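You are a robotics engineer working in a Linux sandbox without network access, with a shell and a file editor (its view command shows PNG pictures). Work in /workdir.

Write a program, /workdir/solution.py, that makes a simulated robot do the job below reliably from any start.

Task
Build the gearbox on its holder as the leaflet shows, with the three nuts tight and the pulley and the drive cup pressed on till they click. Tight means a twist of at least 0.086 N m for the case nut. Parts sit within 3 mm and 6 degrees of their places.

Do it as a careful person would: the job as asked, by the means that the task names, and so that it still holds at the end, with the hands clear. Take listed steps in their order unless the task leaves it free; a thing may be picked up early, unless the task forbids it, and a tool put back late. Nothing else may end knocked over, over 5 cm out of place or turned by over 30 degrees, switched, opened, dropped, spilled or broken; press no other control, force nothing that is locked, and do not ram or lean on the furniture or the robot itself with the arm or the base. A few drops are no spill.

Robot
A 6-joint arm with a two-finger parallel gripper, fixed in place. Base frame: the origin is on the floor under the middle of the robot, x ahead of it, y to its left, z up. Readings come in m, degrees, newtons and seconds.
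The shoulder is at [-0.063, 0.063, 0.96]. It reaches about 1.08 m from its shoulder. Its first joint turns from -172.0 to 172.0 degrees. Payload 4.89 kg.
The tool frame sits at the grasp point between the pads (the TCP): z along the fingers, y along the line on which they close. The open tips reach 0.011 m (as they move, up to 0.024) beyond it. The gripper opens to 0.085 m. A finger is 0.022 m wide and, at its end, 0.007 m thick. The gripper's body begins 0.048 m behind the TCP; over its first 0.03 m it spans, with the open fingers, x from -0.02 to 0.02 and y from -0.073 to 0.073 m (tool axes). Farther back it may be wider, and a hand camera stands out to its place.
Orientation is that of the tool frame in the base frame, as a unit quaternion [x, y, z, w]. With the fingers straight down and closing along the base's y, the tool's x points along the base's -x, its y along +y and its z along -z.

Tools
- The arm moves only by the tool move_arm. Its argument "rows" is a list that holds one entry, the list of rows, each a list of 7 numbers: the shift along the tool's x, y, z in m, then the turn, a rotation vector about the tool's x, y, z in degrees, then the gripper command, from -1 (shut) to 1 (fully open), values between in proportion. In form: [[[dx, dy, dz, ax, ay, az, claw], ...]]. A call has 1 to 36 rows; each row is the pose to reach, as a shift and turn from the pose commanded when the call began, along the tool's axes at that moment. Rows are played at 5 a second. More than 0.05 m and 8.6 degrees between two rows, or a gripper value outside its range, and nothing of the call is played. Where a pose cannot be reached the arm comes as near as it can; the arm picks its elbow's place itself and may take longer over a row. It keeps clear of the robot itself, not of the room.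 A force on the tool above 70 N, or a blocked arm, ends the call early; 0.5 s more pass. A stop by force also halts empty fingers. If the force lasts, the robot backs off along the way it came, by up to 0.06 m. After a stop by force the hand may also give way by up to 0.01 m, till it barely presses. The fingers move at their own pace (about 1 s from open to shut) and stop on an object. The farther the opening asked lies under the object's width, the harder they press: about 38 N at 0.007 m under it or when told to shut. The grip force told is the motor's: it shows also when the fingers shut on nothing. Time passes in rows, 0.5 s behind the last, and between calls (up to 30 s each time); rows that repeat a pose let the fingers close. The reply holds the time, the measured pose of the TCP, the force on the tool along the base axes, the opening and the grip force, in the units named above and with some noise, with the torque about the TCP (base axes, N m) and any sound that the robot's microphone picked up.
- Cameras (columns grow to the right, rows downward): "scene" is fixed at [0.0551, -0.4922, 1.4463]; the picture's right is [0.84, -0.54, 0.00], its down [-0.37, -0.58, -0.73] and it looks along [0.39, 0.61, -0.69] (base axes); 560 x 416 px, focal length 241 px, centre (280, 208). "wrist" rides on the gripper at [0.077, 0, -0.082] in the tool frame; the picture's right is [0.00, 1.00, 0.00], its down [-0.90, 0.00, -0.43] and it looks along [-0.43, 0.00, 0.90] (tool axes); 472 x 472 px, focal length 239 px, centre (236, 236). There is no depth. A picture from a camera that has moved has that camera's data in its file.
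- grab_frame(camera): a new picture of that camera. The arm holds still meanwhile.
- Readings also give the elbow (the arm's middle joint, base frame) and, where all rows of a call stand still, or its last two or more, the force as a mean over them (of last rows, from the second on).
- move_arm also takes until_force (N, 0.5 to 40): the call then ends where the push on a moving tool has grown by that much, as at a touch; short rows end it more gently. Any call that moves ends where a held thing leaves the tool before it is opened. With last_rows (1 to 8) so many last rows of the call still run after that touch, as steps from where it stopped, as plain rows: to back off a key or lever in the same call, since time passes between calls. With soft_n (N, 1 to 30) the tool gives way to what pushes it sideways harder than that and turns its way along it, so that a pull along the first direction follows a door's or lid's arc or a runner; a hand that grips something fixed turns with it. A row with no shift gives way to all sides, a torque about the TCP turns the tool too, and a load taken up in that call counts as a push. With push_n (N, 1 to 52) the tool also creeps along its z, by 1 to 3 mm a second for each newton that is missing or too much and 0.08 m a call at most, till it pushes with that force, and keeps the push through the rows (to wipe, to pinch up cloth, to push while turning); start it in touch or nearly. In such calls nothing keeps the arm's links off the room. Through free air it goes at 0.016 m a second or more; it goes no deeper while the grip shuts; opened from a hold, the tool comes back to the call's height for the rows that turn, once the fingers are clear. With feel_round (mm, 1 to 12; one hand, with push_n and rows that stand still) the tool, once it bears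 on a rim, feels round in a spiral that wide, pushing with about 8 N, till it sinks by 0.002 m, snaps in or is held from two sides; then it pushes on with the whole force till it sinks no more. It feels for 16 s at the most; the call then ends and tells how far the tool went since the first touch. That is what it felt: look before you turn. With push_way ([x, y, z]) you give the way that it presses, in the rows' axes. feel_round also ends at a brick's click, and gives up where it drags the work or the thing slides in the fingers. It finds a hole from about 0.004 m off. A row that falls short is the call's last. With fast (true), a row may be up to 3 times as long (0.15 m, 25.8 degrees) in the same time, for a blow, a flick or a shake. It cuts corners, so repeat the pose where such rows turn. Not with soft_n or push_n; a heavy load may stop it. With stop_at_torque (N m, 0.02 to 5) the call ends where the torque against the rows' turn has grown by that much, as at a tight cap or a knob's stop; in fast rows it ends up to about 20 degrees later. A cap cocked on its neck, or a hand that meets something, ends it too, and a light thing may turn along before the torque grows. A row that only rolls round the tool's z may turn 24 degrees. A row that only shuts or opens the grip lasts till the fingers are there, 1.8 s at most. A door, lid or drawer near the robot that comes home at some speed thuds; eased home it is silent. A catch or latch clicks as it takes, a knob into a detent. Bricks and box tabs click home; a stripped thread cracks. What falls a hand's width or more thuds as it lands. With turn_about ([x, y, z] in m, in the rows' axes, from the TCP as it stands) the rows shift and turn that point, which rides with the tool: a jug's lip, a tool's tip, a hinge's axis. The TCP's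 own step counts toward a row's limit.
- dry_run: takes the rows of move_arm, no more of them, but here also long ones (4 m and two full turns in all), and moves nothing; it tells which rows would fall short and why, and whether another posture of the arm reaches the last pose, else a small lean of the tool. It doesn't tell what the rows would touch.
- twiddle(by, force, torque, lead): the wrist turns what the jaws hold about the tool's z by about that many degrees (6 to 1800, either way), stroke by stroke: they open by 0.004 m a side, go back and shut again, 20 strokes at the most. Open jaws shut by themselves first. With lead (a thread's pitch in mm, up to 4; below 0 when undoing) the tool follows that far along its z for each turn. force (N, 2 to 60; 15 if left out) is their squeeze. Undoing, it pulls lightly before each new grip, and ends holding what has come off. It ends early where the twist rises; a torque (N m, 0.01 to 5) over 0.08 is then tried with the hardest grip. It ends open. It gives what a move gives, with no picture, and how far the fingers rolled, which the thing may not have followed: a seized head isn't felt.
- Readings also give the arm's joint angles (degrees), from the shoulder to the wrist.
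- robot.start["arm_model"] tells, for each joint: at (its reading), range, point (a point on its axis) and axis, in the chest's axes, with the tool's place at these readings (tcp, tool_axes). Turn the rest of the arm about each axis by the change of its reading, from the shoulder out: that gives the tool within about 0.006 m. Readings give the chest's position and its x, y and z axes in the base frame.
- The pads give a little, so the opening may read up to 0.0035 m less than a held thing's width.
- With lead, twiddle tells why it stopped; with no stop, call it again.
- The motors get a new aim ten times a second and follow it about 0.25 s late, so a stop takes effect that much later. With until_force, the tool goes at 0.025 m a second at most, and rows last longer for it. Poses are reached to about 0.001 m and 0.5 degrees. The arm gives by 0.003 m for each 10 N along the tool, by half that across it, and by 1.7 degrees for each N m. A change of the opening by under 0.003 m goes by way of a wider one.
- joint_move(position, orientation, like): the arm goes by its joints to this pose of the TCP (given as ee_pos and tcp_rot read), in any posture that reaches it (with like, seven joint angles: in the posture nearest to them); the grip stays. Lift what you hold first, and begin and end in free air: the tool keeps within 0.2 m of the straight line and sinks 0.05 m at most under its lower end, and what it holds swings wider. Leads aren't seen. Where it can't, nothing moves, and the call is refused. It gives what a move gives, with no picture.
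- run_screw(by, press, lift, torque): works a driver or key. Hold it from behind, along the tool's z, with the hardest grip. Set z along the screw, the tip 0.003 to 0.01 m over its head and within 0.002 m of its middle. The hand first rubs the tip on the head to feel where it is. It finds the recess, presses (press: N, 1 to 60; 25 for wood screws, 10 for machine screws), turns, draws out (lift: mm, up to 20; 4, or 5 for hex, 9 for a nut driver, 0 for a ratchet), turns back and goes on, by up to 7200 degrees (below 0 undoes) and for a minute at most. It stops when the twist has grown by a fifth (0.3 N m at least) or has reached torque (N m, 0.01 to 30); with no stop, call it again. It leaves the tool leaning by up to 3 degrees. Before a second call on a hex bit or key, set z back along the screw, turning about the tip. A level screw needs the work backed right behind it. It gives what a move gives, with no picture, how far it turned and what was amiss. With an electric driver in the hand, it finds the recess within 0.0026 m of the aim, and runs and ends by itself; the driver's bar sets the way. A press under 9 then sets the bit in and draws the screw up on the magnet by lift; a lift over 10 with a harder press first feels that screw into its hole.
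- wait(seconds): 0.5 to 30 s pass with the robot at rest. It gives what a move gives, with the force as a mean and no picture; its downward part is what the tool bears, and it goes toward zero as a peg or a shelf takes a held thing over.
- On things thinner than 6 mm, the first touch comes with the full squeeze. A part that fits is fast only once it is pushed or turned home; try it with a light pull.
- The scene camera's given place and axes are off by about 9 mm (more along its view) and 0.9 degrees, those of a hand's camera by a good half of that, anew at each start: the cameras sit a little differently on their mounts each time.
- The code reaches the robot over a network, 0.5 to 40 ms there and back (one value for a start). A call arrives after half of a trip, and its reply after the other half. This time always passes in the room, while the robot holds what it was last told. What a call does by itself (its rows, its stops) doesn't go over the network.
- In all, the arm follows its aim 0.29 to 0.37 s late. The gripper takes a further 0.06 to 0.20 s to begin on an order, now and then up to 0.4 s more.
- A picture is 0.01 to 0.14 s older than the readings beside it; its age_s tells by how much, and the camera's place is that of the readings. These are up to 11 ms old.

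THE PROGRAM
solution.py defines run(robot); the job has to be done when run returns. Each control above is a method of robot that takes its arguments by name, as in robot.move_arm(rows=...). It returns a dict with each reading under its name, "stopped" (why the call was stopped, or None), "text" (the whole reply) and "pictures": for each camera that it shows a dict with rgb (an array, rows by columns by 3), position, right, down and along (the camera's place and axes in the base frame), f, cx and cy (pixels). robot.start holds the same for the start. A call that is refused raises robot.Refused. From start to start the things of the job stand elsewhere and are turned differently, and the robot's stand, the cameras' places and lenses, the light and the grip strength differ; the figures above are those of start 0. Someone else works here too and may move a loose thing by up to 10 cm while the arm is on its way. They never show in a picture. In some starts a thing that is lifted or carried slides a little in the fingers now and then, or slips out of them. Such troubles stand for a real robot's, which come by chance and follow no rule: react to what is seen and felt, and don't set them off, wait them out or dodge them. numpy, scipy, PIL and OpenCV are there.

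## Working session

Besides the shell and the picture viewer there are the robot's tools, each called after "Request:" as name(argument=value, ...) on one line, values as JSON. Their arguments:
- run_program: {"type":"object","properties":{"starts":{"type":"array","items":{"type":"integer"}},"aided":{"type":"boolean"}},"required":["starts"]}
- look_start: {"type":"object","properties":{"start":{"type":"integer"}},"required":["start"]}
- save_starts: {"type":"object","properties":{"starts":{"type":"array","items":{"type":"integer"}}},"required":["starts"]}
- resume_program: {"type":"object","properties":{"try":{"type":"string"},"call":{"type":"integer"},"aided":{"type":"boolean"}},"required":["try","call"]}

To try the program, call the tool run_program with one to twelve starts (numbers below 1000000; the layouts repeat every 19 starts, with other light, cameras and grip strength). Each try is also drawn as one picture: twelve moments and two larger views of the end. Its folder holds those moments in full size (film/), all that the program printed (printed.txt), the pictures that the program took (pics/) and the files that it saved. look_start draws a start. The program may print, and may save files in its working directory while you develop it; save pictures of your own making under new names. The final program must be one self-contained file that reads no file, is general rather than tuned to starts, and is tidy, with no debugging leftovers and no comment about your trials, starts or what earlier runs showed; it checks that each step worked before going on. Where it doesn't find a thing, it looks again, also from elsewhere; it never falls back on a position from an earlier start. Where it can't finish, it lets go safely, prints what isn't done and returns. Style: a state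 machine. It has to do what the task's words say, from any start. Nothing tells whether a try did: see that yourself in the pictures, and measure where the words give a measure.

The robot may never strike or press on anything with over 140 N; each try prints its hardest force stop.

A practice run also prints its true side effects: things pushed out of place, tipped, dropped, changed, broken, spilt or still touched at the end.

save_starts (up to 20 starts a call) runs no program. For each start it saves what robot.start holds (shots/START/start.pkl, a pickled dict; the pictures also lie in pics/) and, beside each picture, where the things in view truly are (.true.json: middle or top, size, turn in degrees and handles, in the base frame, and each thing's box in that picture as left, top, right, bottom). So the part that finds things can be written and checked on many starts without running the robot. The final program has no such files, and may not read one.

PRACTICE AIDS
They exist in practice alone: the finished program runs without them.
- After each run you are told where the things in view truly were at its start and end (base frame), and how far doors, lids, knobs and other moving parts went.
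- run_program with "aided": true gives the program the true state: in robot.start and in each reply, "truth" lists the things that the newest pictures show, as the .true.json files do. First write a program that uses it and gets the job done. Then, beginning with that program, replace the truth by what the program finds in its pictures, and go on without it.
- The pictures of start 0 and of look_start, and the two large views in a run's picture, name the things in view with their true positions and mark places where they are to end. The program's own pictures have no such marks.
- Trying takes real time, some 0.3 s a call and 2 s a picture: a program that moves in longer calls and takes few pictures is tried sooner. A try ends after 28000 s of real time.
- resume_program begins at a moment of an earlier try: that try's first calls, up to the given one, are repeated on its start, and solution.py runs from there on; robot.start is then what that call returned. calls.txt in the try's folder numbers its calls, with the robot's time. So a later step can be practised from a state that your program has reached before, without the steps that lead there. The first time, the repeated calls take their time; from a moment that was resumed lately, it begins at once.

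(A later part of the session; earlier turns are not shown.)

View /workdir/runs/003_start0/film.png

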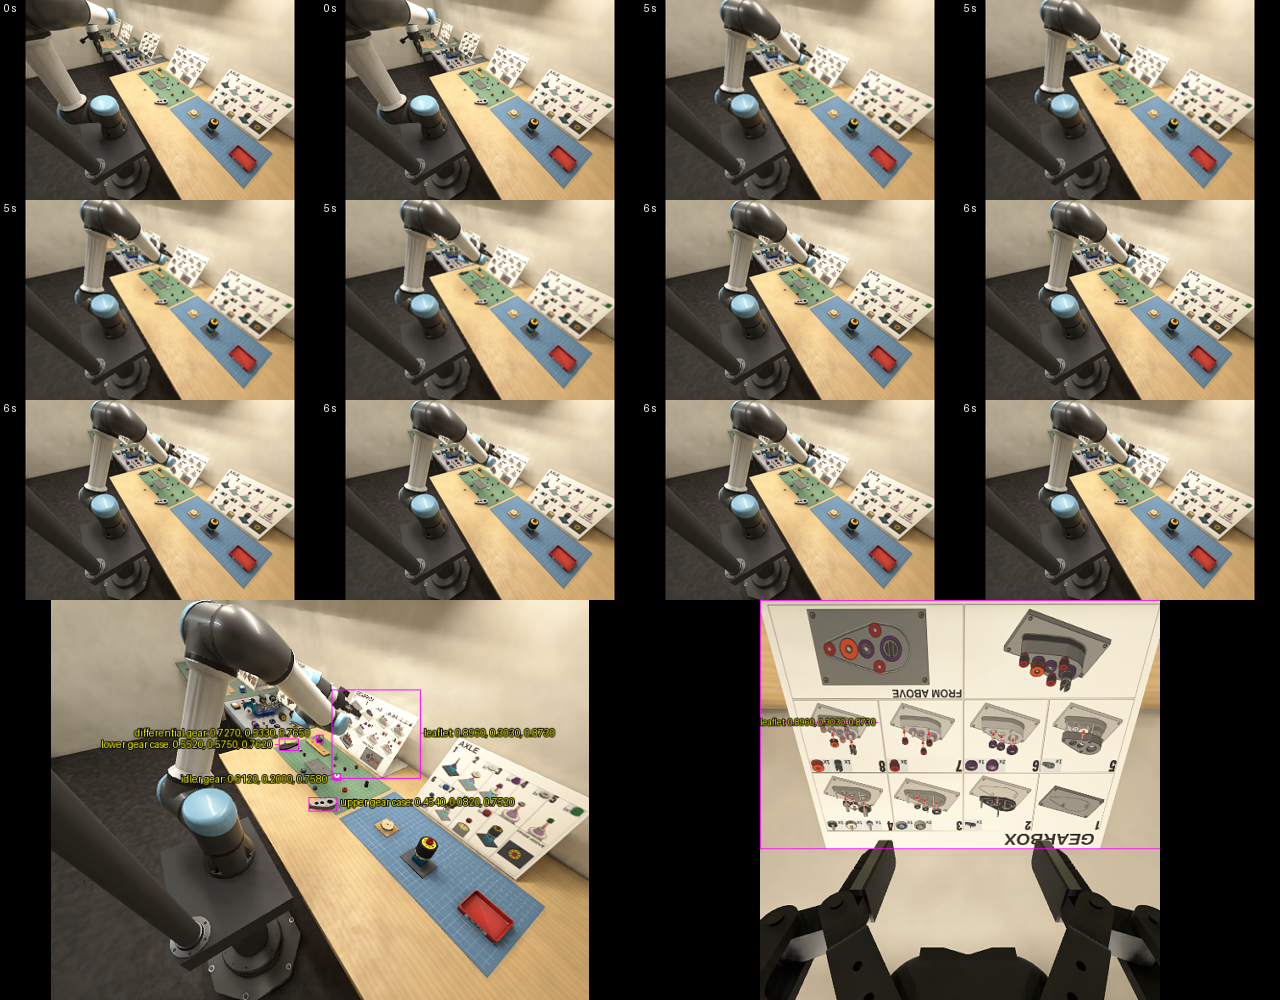

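View /tmp/007_wrist.png

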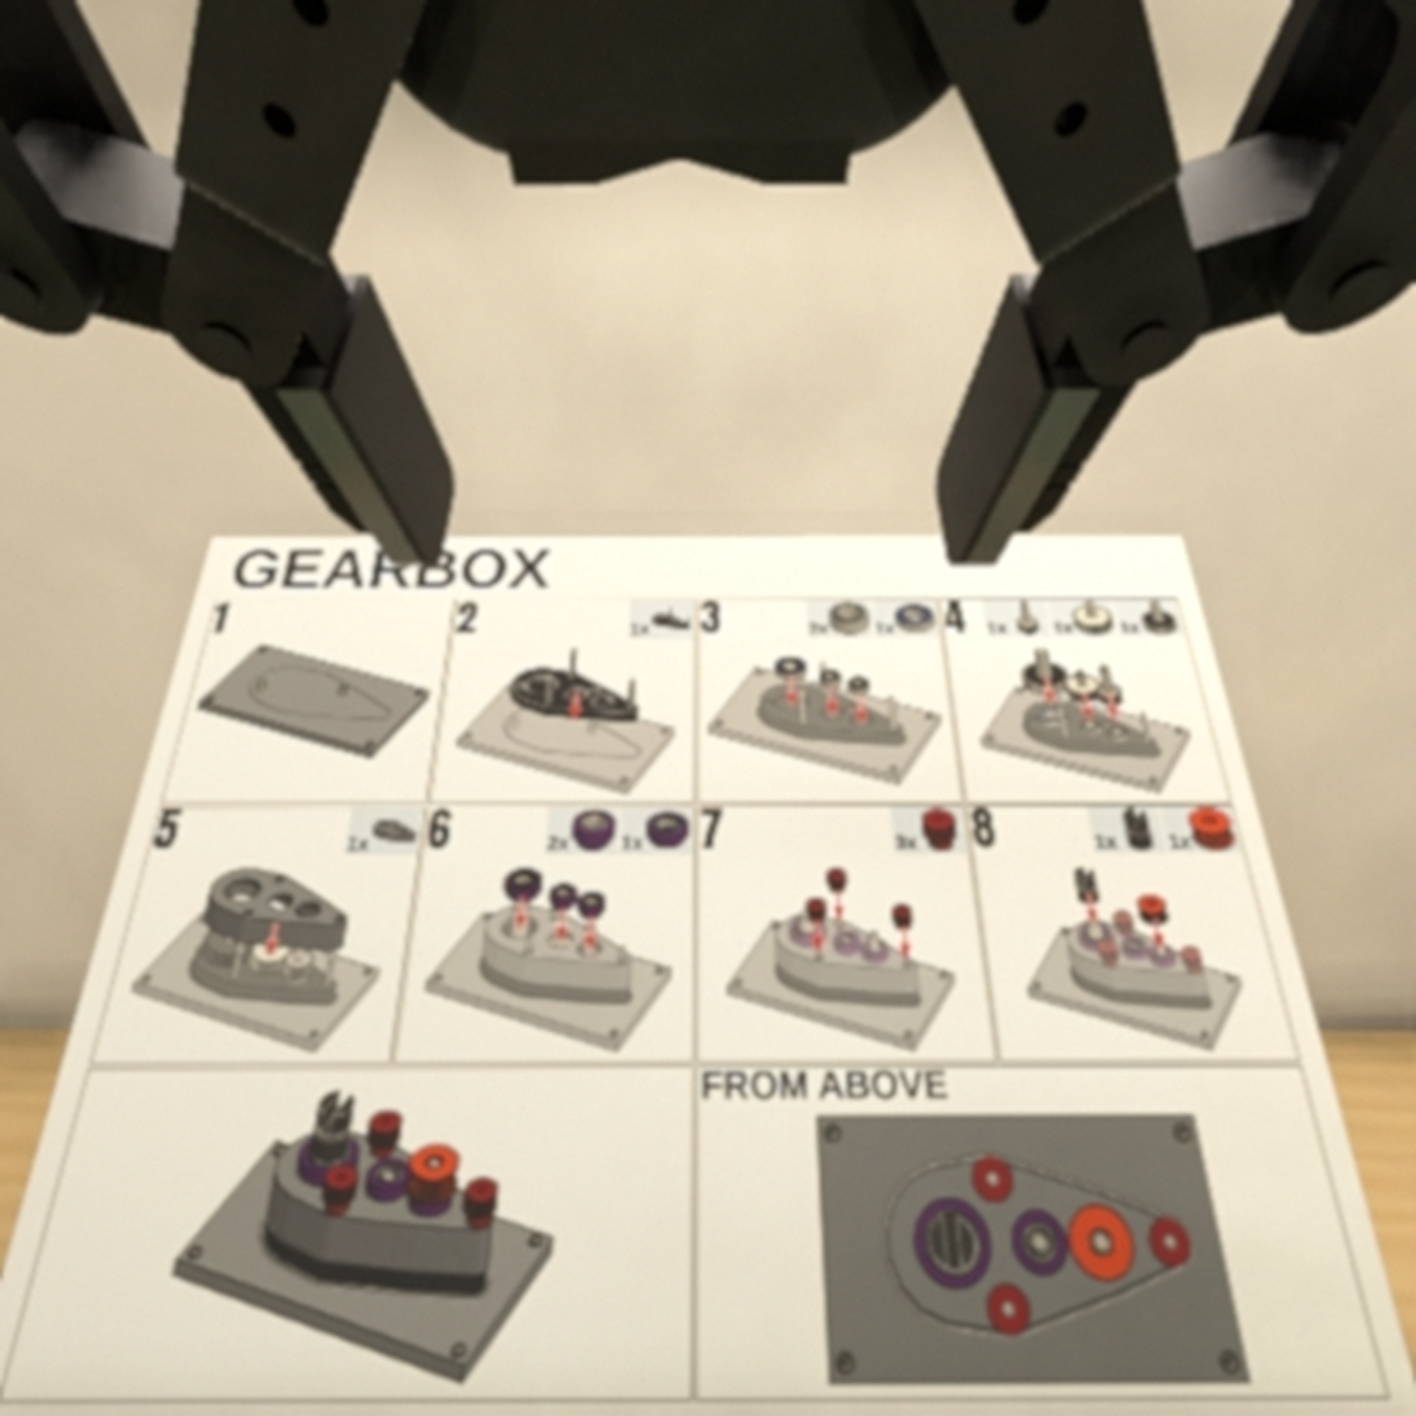

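View /tmp/002_wrist.png

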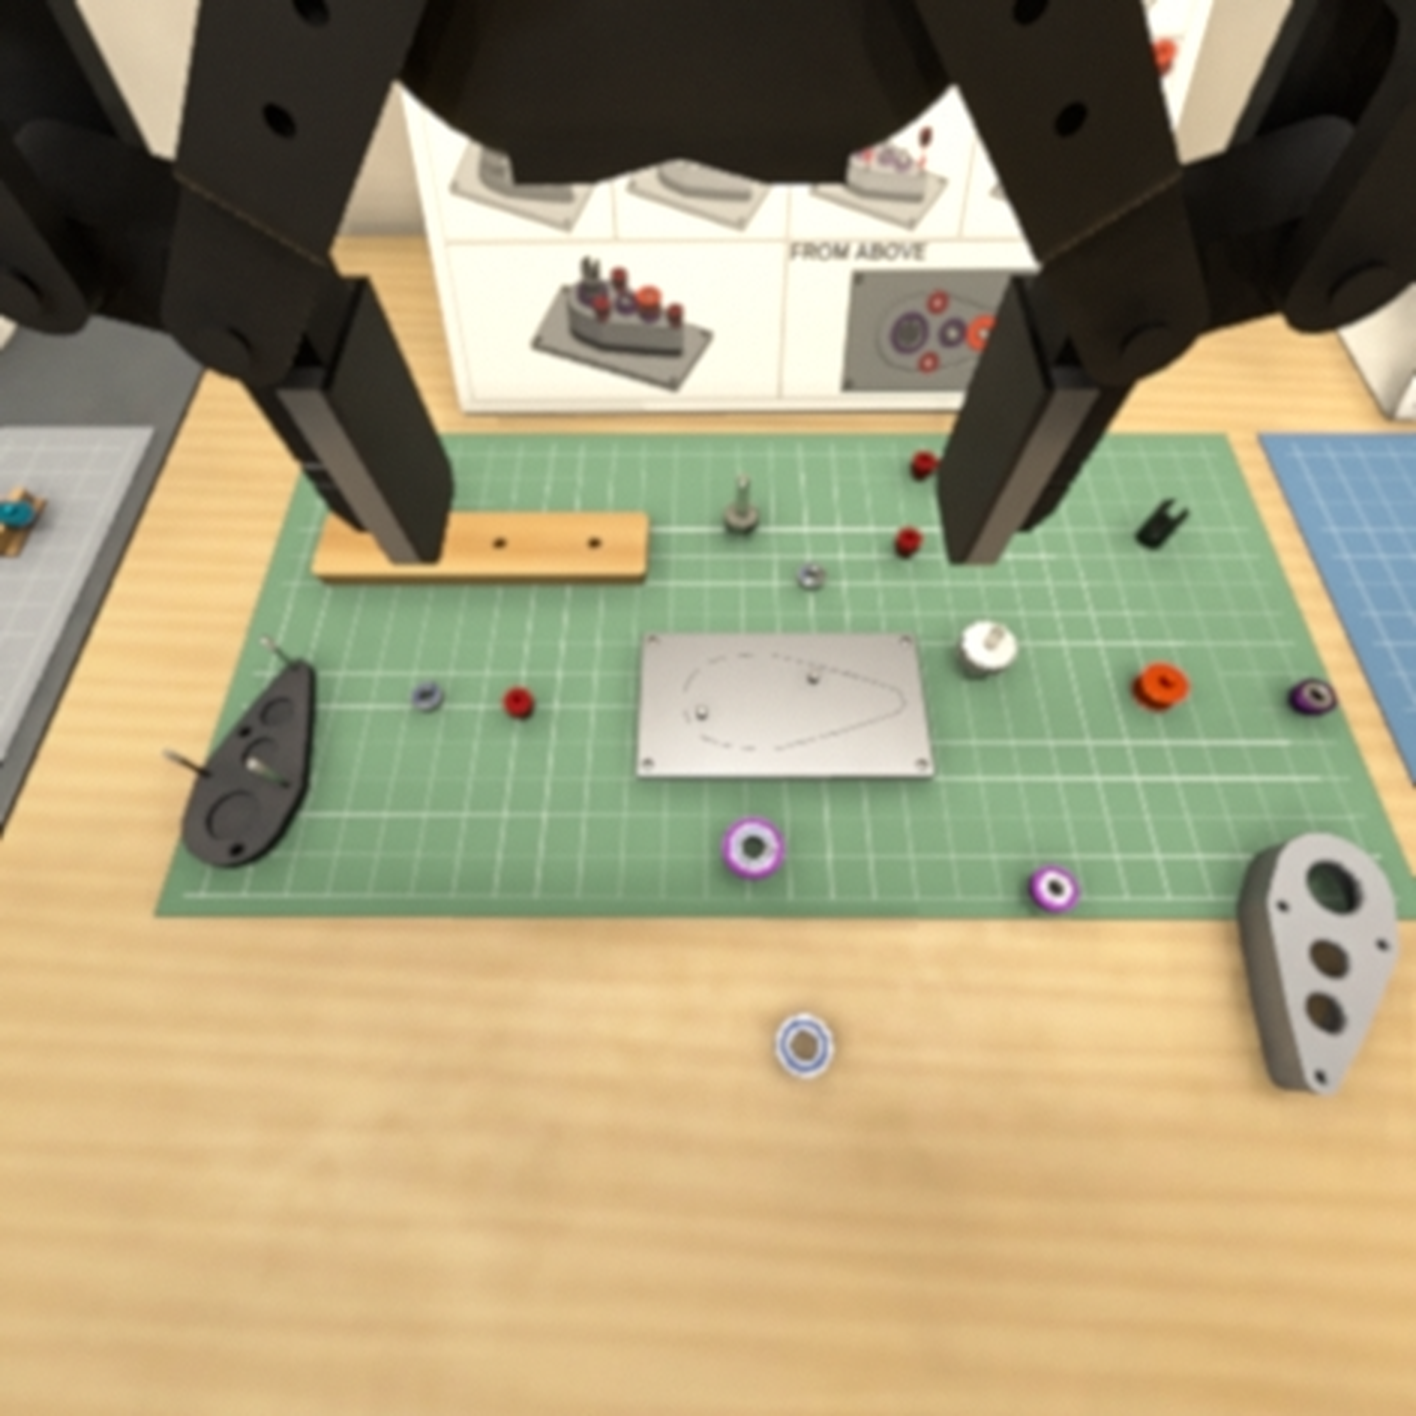

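```bash
cd /workdir; cat > dev/base.py <<'EOF'
import numpy as np, pickle
from scipy.spatial.transform import Rotation as Rot

class Arm:
    def __init__(s, robot):
        s.r = robot
        s.p = np.array(robot.start['ee_pos'], float)
        s.R = Rot.from_quat(robot.start['tcp_rot']).as_matrix()
        s.g = 1.0
        s.log = []
        s.last = robot.start
    def go(s, p, R=None, step=0.04, hold=1, **kw):
        R = s.R if R is None else R
        p = np.array(p, float)
        d = s.R.T @ (p - s.p)
        rv = Rot.from_matrix(s.R.T @ R).as_rotvec(degrees=True)
        n = int(max(1, np.ceil(np.linalg.norm(d)/step), np.ceil(np.linalg.norm(rv)/8)))
        rows = [list(d*i/n)+list(rv*i/n)+[s.g] for i in range(1, n+1)]
        rows += [rows[-1]]*hold
        o = s.r.move_arm(rows=[[[float(x) for x in r] for r in rows]], **kw)
        s.p, s.R = p, R
        s.last = o
        print('go', np.round(p,4), o['ee_pos'], o['tcp_rot'], o['force'], o['gripper_width'], o['stopped'])
        return o
    def snap(s, tag):
        o = s.r.grab_frame(camera='wrist')
        s.log.append(dict(tag=tag, pic=o['pictures']['wrist'], truth=o.get('truth'), ee=s.last['ee_pos'], q=s.last['tcp_rot'], p=s.p.copy(), R=s.R.copy()))
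        return o
    def save(s):
        pickle.dump(s.log, open('log.pkl','wb'))

DOWN = np.diag([-1., 1, -1])
def Rz(a): return Rot.from_euler('z', a, degrees=True).as_matrix()
def Ry(a): return Rot.from_euler('y', a, degrees=True).as_matrix()
EOF
cat dev/base.py > solution.py; cat >> solution.py <<'EOF'
def run(robot):
    a = Arm(robot)
    a.go([0.5, 0.35, 1.0], DOWN)
    R = Ry(-54) @ DOWN
    mid = np.array([0.896,0.303,0.873]); up = np.array([np.cos(np.radians(54)),0,np.sin(np.radians(54))]); n = -R[:,2]
    for v in [0.09, -0.005]:
        for y in [0.135,0.045,-0.045,-0.135]:
            tgt = mid + up*v + [0,y,0]
            tcp = tgt + n*0.04 + up*0.045
            a.go(tcp, R); a.snap('leaf')
    a.go([0.6,0.35,1.0], DOWN)
    things = {'lower':[0.552,0.575,0.79],'upper':[0.454,0.082,0.765],'diff':[0.727,0.533,0.787],'lcar':[0.504,0.327,0.754],'sb':[0.587,0.498,0.749],'idler':[0.612,0.2,0.773],'scar':[0.485,0.188,0.754],'top':[0.701,0.329,0.787],'nut':[0.58,0.447,0.757],'pulley':[0.592,0.109,0.755],'holder':[0.59,0.31,0.76],'lb':[0.43,0.305,0.75],'cup':[0.69,0.07,0.77]}
    for k,t in things.items():
        t=np.array(t)
        a.go([a.p[0],a.p[1],0.85], DOWN, hold=0)
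        a.go([t[0],t[1],0.85], DOWN, hold=0)
        a.go(t+[0.05,0,0.03], DOWN); a.snap(k)
        a.go(t+[-0.01,0,0.03], DOWN); a.snap(k)
    a.save()
EOF
```

```text
(no output)
```

Request:
run_program(starts=[0], aided=true)

```text
start 0: the program ran to its end; ended at 95 s after 96 calls; force stops 0; side effects: none; picture: runs/004_start0/film.png
truly, at the start (base frame, m): lower gear case middle [0.552, 0.575, 0.762], turned -7.0 degrees; upper gear case middle [0.454, 0.082, 0.752], turned 157.0 degrees; differential gear middle [0.727, 0.533, 0.765], turned 99.0 degrees; large bearing carrier middle [0.504, 0.327, 0.748], turned -11.0 degrees; small ball bearing middle [0.587, 0.498, 0.745], turned -140.0 degrees; idler gear middle [0.612, 0.2, 0.758], turned -97.0 degrees; small bearing carrier middle [0.585, 0.032, 0.748], turned -143.0 degrees; small ball bearing middle [0.665, 0.289, 0.745], turned -96.0 degrees; top shaft middle [0.701, 0.329, 0.765], turned 70.0 degrees; small bearing carrier middle [0.485, 0.188, 0.748], turned -20.0 degrees; case nut middle [0.58, 0.447, 0.75], turned 145.0 degrees; case nut middle [0.745, 0.216, 0.75], turned 55.0 degrees; belt pulley middle [0.592, 0.109, 0.748], turned 20.0 degrees
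truly, at the end (base frame, m): lower gear case middle [0.552, 0.575, 0.762], turned -7.0 degrees; upper gear case middle [0.454, 0.082, 0.752], turned 157.0 degrees; differential gear middle [0.727, 0.533, 0.765], turned 99.0 degrees; idler gear middle [0.612, 0.2, 0.758], turned -97.0 degrees; small bearing carrier middle [0.585, 0.032, 0.748], turned -143.0 degrees; case nut middle [0.685, 0.232, 0.75], turned 16.0 degrees; case nut middle [0.745, 0.216, 0.75], turned 55.0 degrees; belt pulley middle [0.592, 0.109, 0.748], turned 20.0 degrees; drive cup middle [0.695, 0.084, 0.755], turned 40.0 degrees; stripped gear middle [0.598, -0.145, 0.759], turned -90.0 degrees; leaflet middle [0.903, 0.303, 0.873], turned -90.0 degrees; new gear middle [0.583, -0.31, 0.796], turned -90.0 degrees; foam wheel middle [0.583, -0.31, 0.826], turned -90.0 degrees; leaflet middle [0.889, -0.31, 0.873], turned -90.0 degrees
.1879, 0.7847] [0.001, 1.0, 0.001, 0.0] [-0.3, 1.1, -0.3] 0.085 None
go [0.475 0.188 0.85 ] [0.4747, 0.1878, 0.8504] [0.001, 1.0, 0.002, 0.001] [0.6, 0.9, -0.8] 0.085 None
go [0.701 0.329 0.85 ] [0.7007, 0.33, 0.8501] [0.001, 1.0, 0.0, -0.001] [0.7, -0.4, 0.1] 0.085 None
go [0.751 0.329 0.817] [0.7512, 0.3291, 0.8177] [0.001, 1.0, 0.001, -0.001] [0.4, -0.8, 0.4] 0.085 None
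go [0.691 0.329 0.817] [0.6911, 0.3279, 0.8184] [0.001, 1.0, 0.001, 0.0] [-0.1, 0.1, 0.5] 0.085 None
go [0.691 0.329 0.85 ] [0.6909, 0.3281, 0.851] [0.001, 1.0, 0.001, 0.0] [-1.1, 0.1, 0.7] 0.085 None
go [0.58  0.447 0.85 ] [0.5802, 0.4474, 0.85] [0.001, 1.0, 0.0, 0.001] [-0.3, -0.3, 0.3] 0.085 None
go [0.63  0.447 0.787] [0.6301, 0.4473, 0.7867] [0.001, 1.0, 0.001, -0.001] [-0.1, -0.9, 1.2] 0.085 None
go [0.57  0.447 0.787] [0.5706, 0.4469, 0.7871] [0.001, 1.0, 0.001, 0.0] [0.3, -0.6, 0.3] 0.085 None
go [0.57  0.447 0.85 ] [0.5705, 0.4466, 0.8502] [0.001, 1.0, 0.002, 0.0] [0.0, -0.9, 0.7] 0.085 None
go [0.592 0.109 0.85 ] [0.5919, 0.1083, 0.85] [0.001, 1.0, 0.002, 0.0] [-0.1, -0.2, -0.4] 0.085 None
go [0.642 0.109 0.785] [0.6424, 0.1086, 0.785] [0.001, 1.0, 0.001, -0.001] [0.2, -0.1, -0.4] 0.085 None
go [0.582 0.109 0.785] [0.5824, 0.1081, 0.7849] [0.001, 1.0, 0.001, 0.0] [-0.3, 0.0, -0.3] 0.085 None
go [0.582 0.109 0.85 ] [0.5821, 0.1083, 0.8504] [0.001, 1.0, 0.001, 0.001] [-0.3, 0.0, 0.8] 0.085 None
go [0.59 0.31 0.85] [0.5911, 0.3104, 0.8504] [0.001, 1.0, 0.0, -0.001] [0.1, -0.7, 0.0] 0.085 None
go [0.64 0.31 0.79] [0.6399, 0.3088, 0.7905] [0.001, 1.0, 0.001, -0.001] [-0.3, -0.4, 0.0] 0.085 None
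go [0.58 0.31 0.79] [0.5796, 0.3093, 0.7903] [0.001, 1.0, 0.001, 0.0] [-0.1, -1.0, 0.6] 0.085 None
go [0.58 0.31 0.85] [0.5792, 0.3093, 0.8498] [0.001, 1.0, 0.001, 0.0] [0.1, -0.1, -0.5] 0.085 None
go [0.43  0.305 0.85 ] [0.4287, 0.3049, 0.8505] [0.001, 1.0, 0.002, 0.002] [-0.4, 0.0, -0.7] 0.085 None
go [0.48  0.305 0.78 ] [0.4794, 0.3052, 0.7803] [0.001, 1.0, 0.001, -0.001] [0.8, 0.8, -0.3] 0.085 None
go [0.42  0.305 0.78 ] [0.4197, 0.305, 0.7807] [0.001, 1.0, 0.001, 0.0] [0.5, 0.0, -0.5] 0.085 None
go [0.42  0.305 0.85 ] [0.4199, 0.3058, 0.8509] [0.001, 1.0, 0.002, 0.0] [-0.2, 0.7, 0.9] 0.085 None
go [0.69 0.07 0.85] [0.6903, 0.0695, 0.8512] [0.001, 1.0, 0.002, -0.001] [-0.5, 0.0, 1.1] 0.085 None
go [0.74 0.07 0.8 ] [0.74, 0.0703, 0.7996] [0.001, 1.0, 0.001, -0.001] [0.7, -0.4, 0.5] 0.085 None
go [0.68 0.07 0.8 ] [0.6799, 0.0697, 0.7993] [0.001, 1.0, 0.001, 0.0] [-0.1, 0.6, 0.0] 0.085 None
```

```bash
cd /workdir; ls runs/*/ 
```

```text
runs/002_start1/:
pics

runs/003_start0/:
calls.txt
film
film.png
pics
printed.txt
solution.py

runs/004_start0/:
calls.txt
film
film.png
log.pkl
pics
printed.txt
solution.py
```

```bash
cd /workdir; cat > dev/mont.py <<'EOF'
import pickle,sys,numpy as np,cv2
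from PIL import Image
def montage(ims,out,cols=2,scale=2,rot=True,labels=None):
    ims=[cv2.resize(np.ascontiguousarray(i[::-1,::-1] if rot else i),None,fx=scale,fy=scale,interpolation=cv2.INTER_CUBIC) for i in ims]
    h=max(i.shape[0] for i in ims);w=max(i.shape[1] for i in ims)
    rows=(len(ims)+cols-1)//cols
    M=np.zeros((h*rows,w*cols,3),np.uint8)
    for k,i in enumerate(ims):
        if i.ndim==2: i=np.dstack([i]*3)
        i=i.copy()
        if labels: cv2.putText(i,str(labels[k]),(4,16),cv2.FONT_HERSHEY_SIMPLEX,0.5,(255,255,0),1)
        M[h*(k//cols):h*(k//cols)+i.shape[0],w*(k%cols):w*(k%cols)+i.shape[1]]=i
    Image.fromarray(M).save(out)
EOF
python3 -c "
import sys;sys.path.insert(0,'dev')
from mont import *
L=pickle.load(open('runs/004_start0/log.pkl','rb'))
montage([l['pic']['rgb'][10:300,90:380] for l in L[:4]],'/tmp/a.png',2,2.7)
montage([l['pic']['rgb'][10:300,90:380] for l in L[4:8]],'/tmp/b.png',2,2.7)
for l in L[8:]:
    print(l['tag'],[ (t['name'],t['centre'],t['size'],t['yaw']) for t in l['truth'] if 'hold' in t['name'] or 'large ball' in t['name'] or 'cup' in t['name']] if isinstance(l['truth'],list) else l['truth'])
print(set(t['name'] for l in L for t in l['truth']))
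"
```

```text
lower []
lower []
upper [('drive cup', [0.695, 0.084, 0.755], [0.018, 0.018, 0.026], 40.0)]
upper []
diff []
diff []
lcar [('large ball bearing', [0.419, 0.307, 0.743], [0.024, 0.024, 0.007], 112.0)]
lcar [('large ball bearing', [0.419, 0.307, 0.743], [0.024, 0.024, 0.007], 112.0)]
sb []
sb []
idler [('drive cup', [0.695, 0.084, 0.755], [0.018, 0.018, 0.026], 40.0)]
idler []
scar []
scar [('large ball bearing', [0.419, 0.307, 0.743], [0.024, 0.024, 0.007], 112.0)]
top []
top []
nut []
nut []
pulley [('drive cup', [0.695, 0.084, 0.755], [0.018, 0.018, 0.026], 40.0)]
pulley [('drive cup', [0.695, 0.084, 0.755], [0.018, 0.018, 0.026], 40.0)]
holder []
holder []
lb [('large ball bearing', [0.419, 0.307, 0.743], [0.024, 0.024, 0.007], 112.0)]
lb [('large ball bearing', [0.419, 0.307, 0.743], [0.024, 0.024, 0.007], 112.0)]
cup [('drive cup', [0.695, 0.084, 0.755], [0.018, 0.018, 0.026], 40.0)]
cup [('drive cup', [0.695, 0.084, 0.755], [0.018, 0.018, 0.026], 40.0)]
{'foam wheel', 'upper gear case', 'top shaft', 'differential gear', 'drive cup', 'wide foam wheel', 'leaflet', 'new gear', 'speed controller', 'small ball bearing', 'belt pulley', 'narrow foam wheel', 'large bearing carrier', 'lower gear case', 'pod plate', 'idler gear', 'bumper plate', 'lap transponder', 'large ball bearing', 'brushless motor', 'small bearing carrier', 'thumb nut', 'stripped gear', 'case nut'}
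```

View /tmp/a.png

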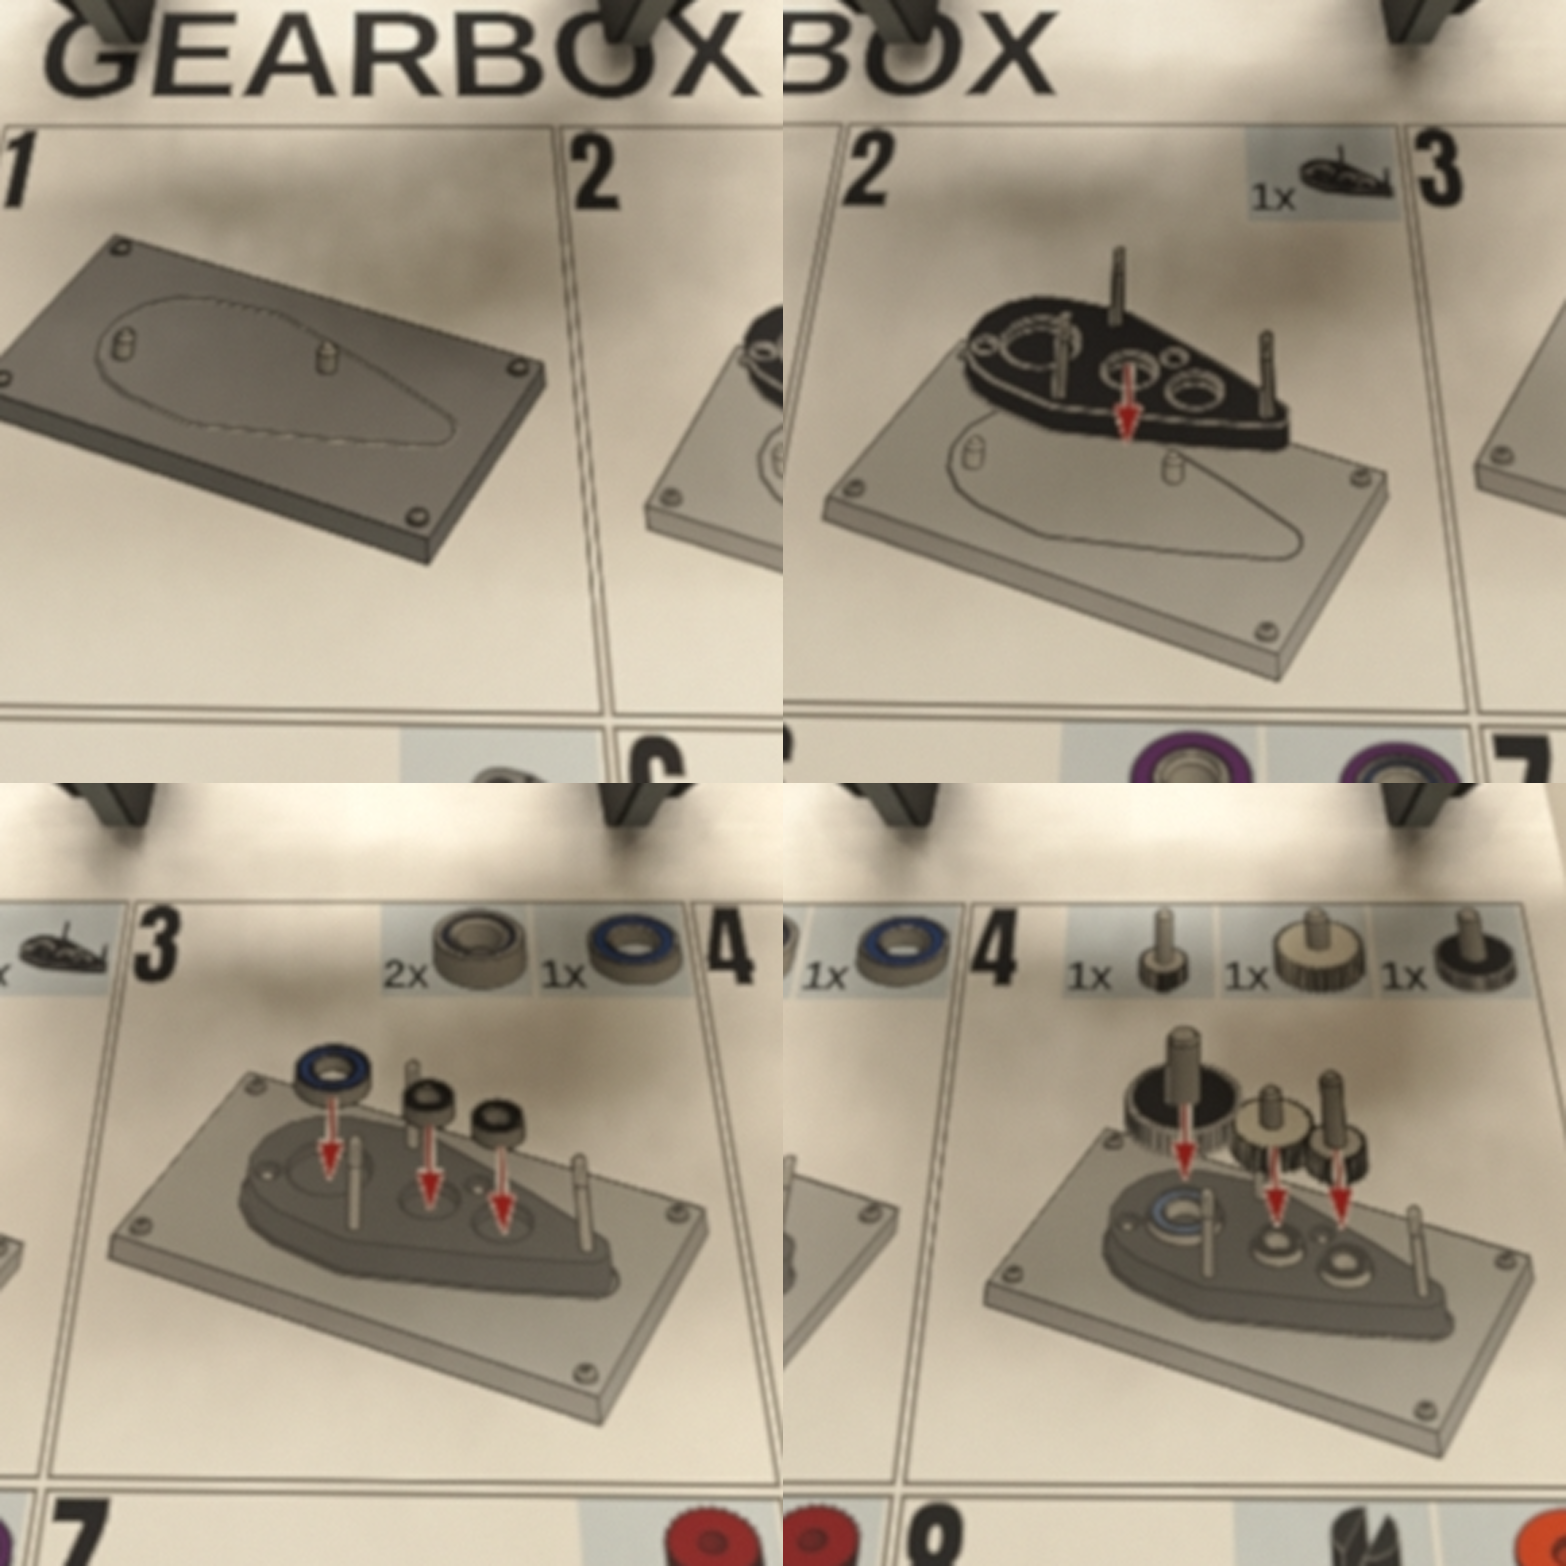

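View /tmp/b.png

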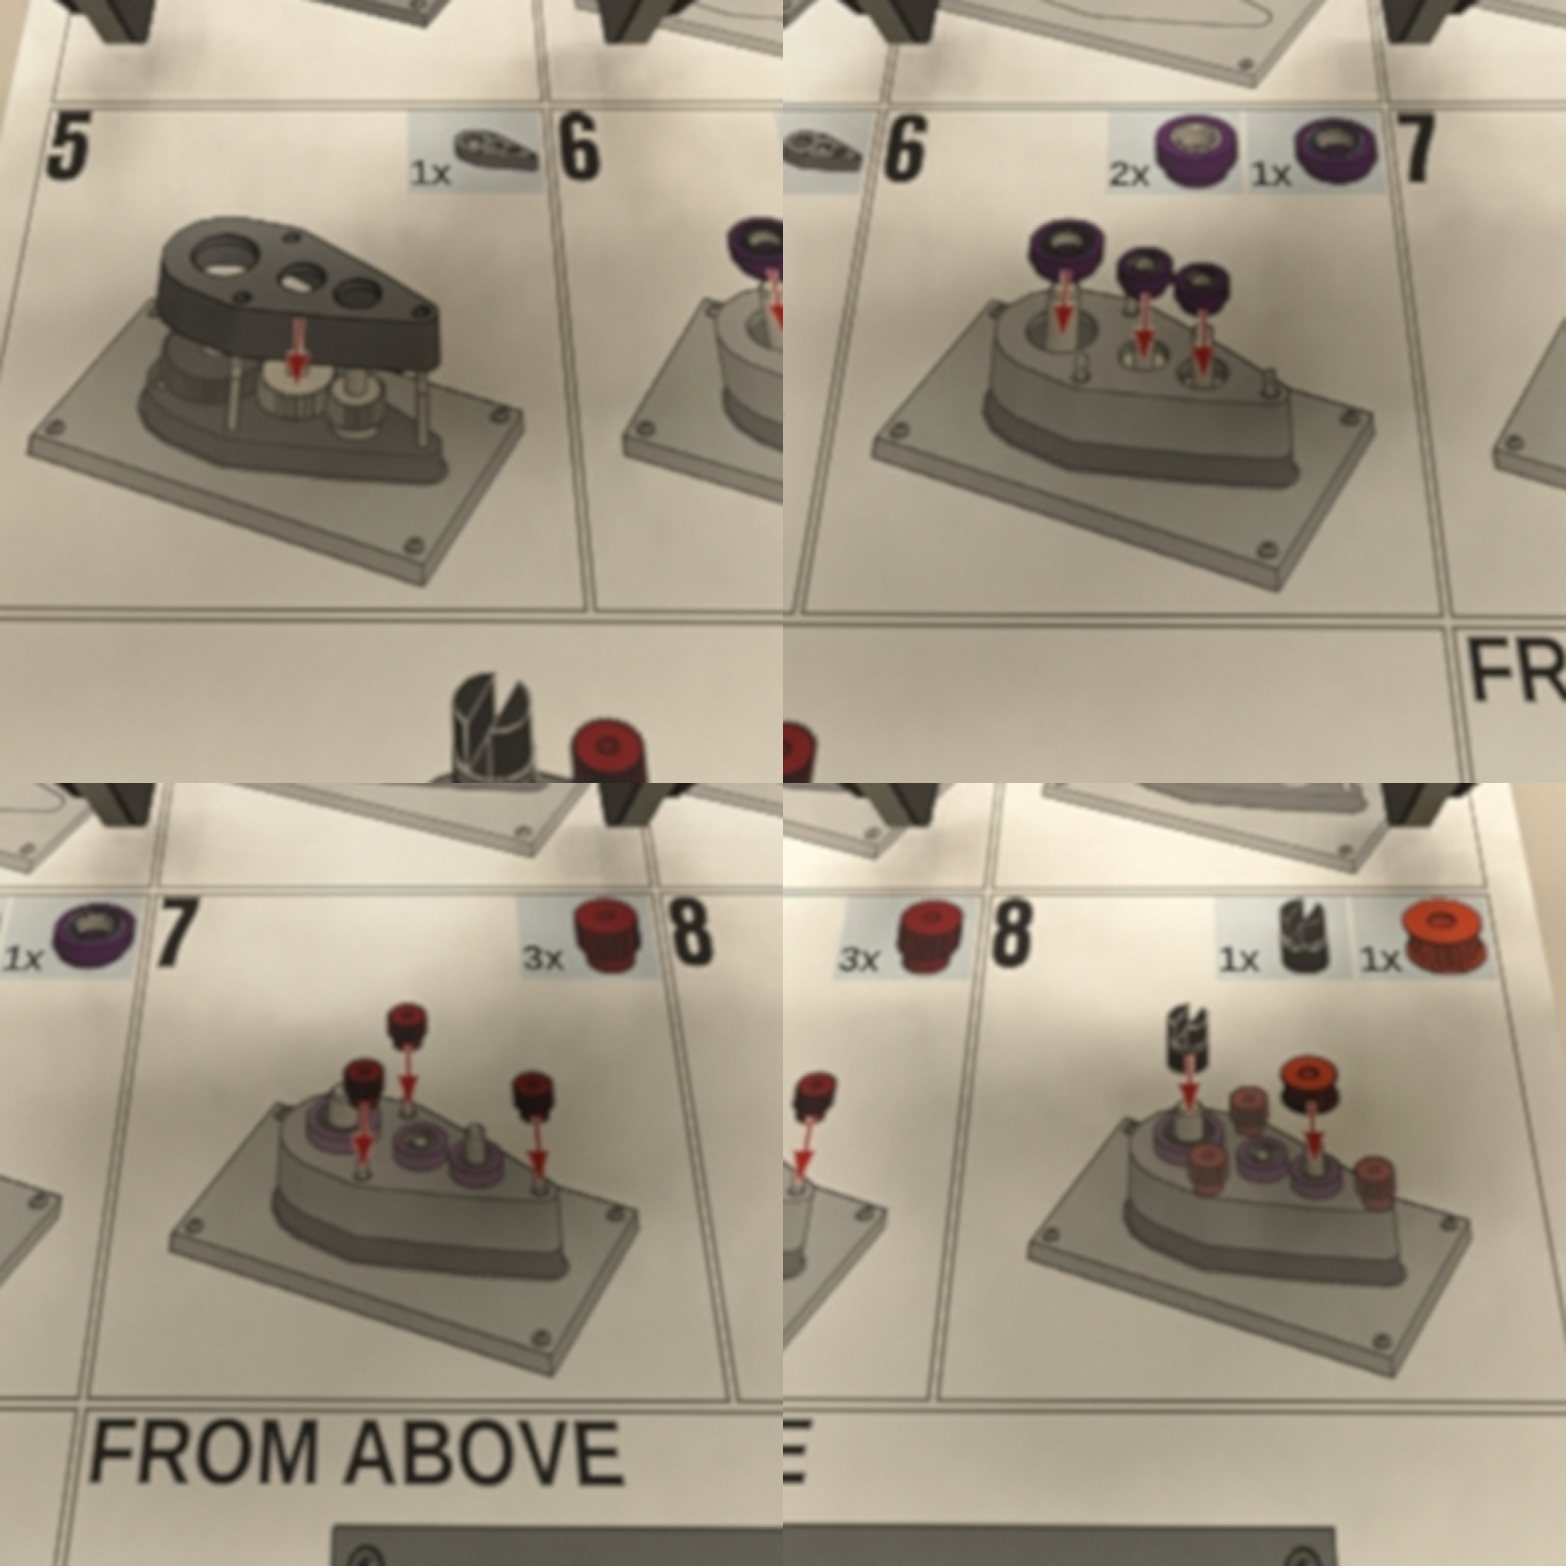

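```bash
cd /workdir; python3 -c "
import sys;sys.path.insert(0,'dev')
from mont import *
L=pickle.load(open('runs/004_start0/log.pkl','rb'))
S=[l for l in L if l['tag'] in('lower','upper','holder')]
montage([l['pic']['rgb'][0:400,36:436] for l in S[:4]],'/tmp/a.png',2,2)
montage([l['pic']['rgb'] for l in S[4:]],'/tmp/c.png',2,2)
S=[l for l in L[8:] if l['tag'] not in('lower','upper','holder')]
ims=[];lab=[]
for i,l in enumerate(S):
    v=100 if i%2==0 else 232
    ims.append(l['pic']['rgb'][v-60:v+60,176:296]);lab.append(l['tag'])
montage(ims,'/tmp/b.png',4,3.3,labels=lab)
"
```

```text
(no output)
```

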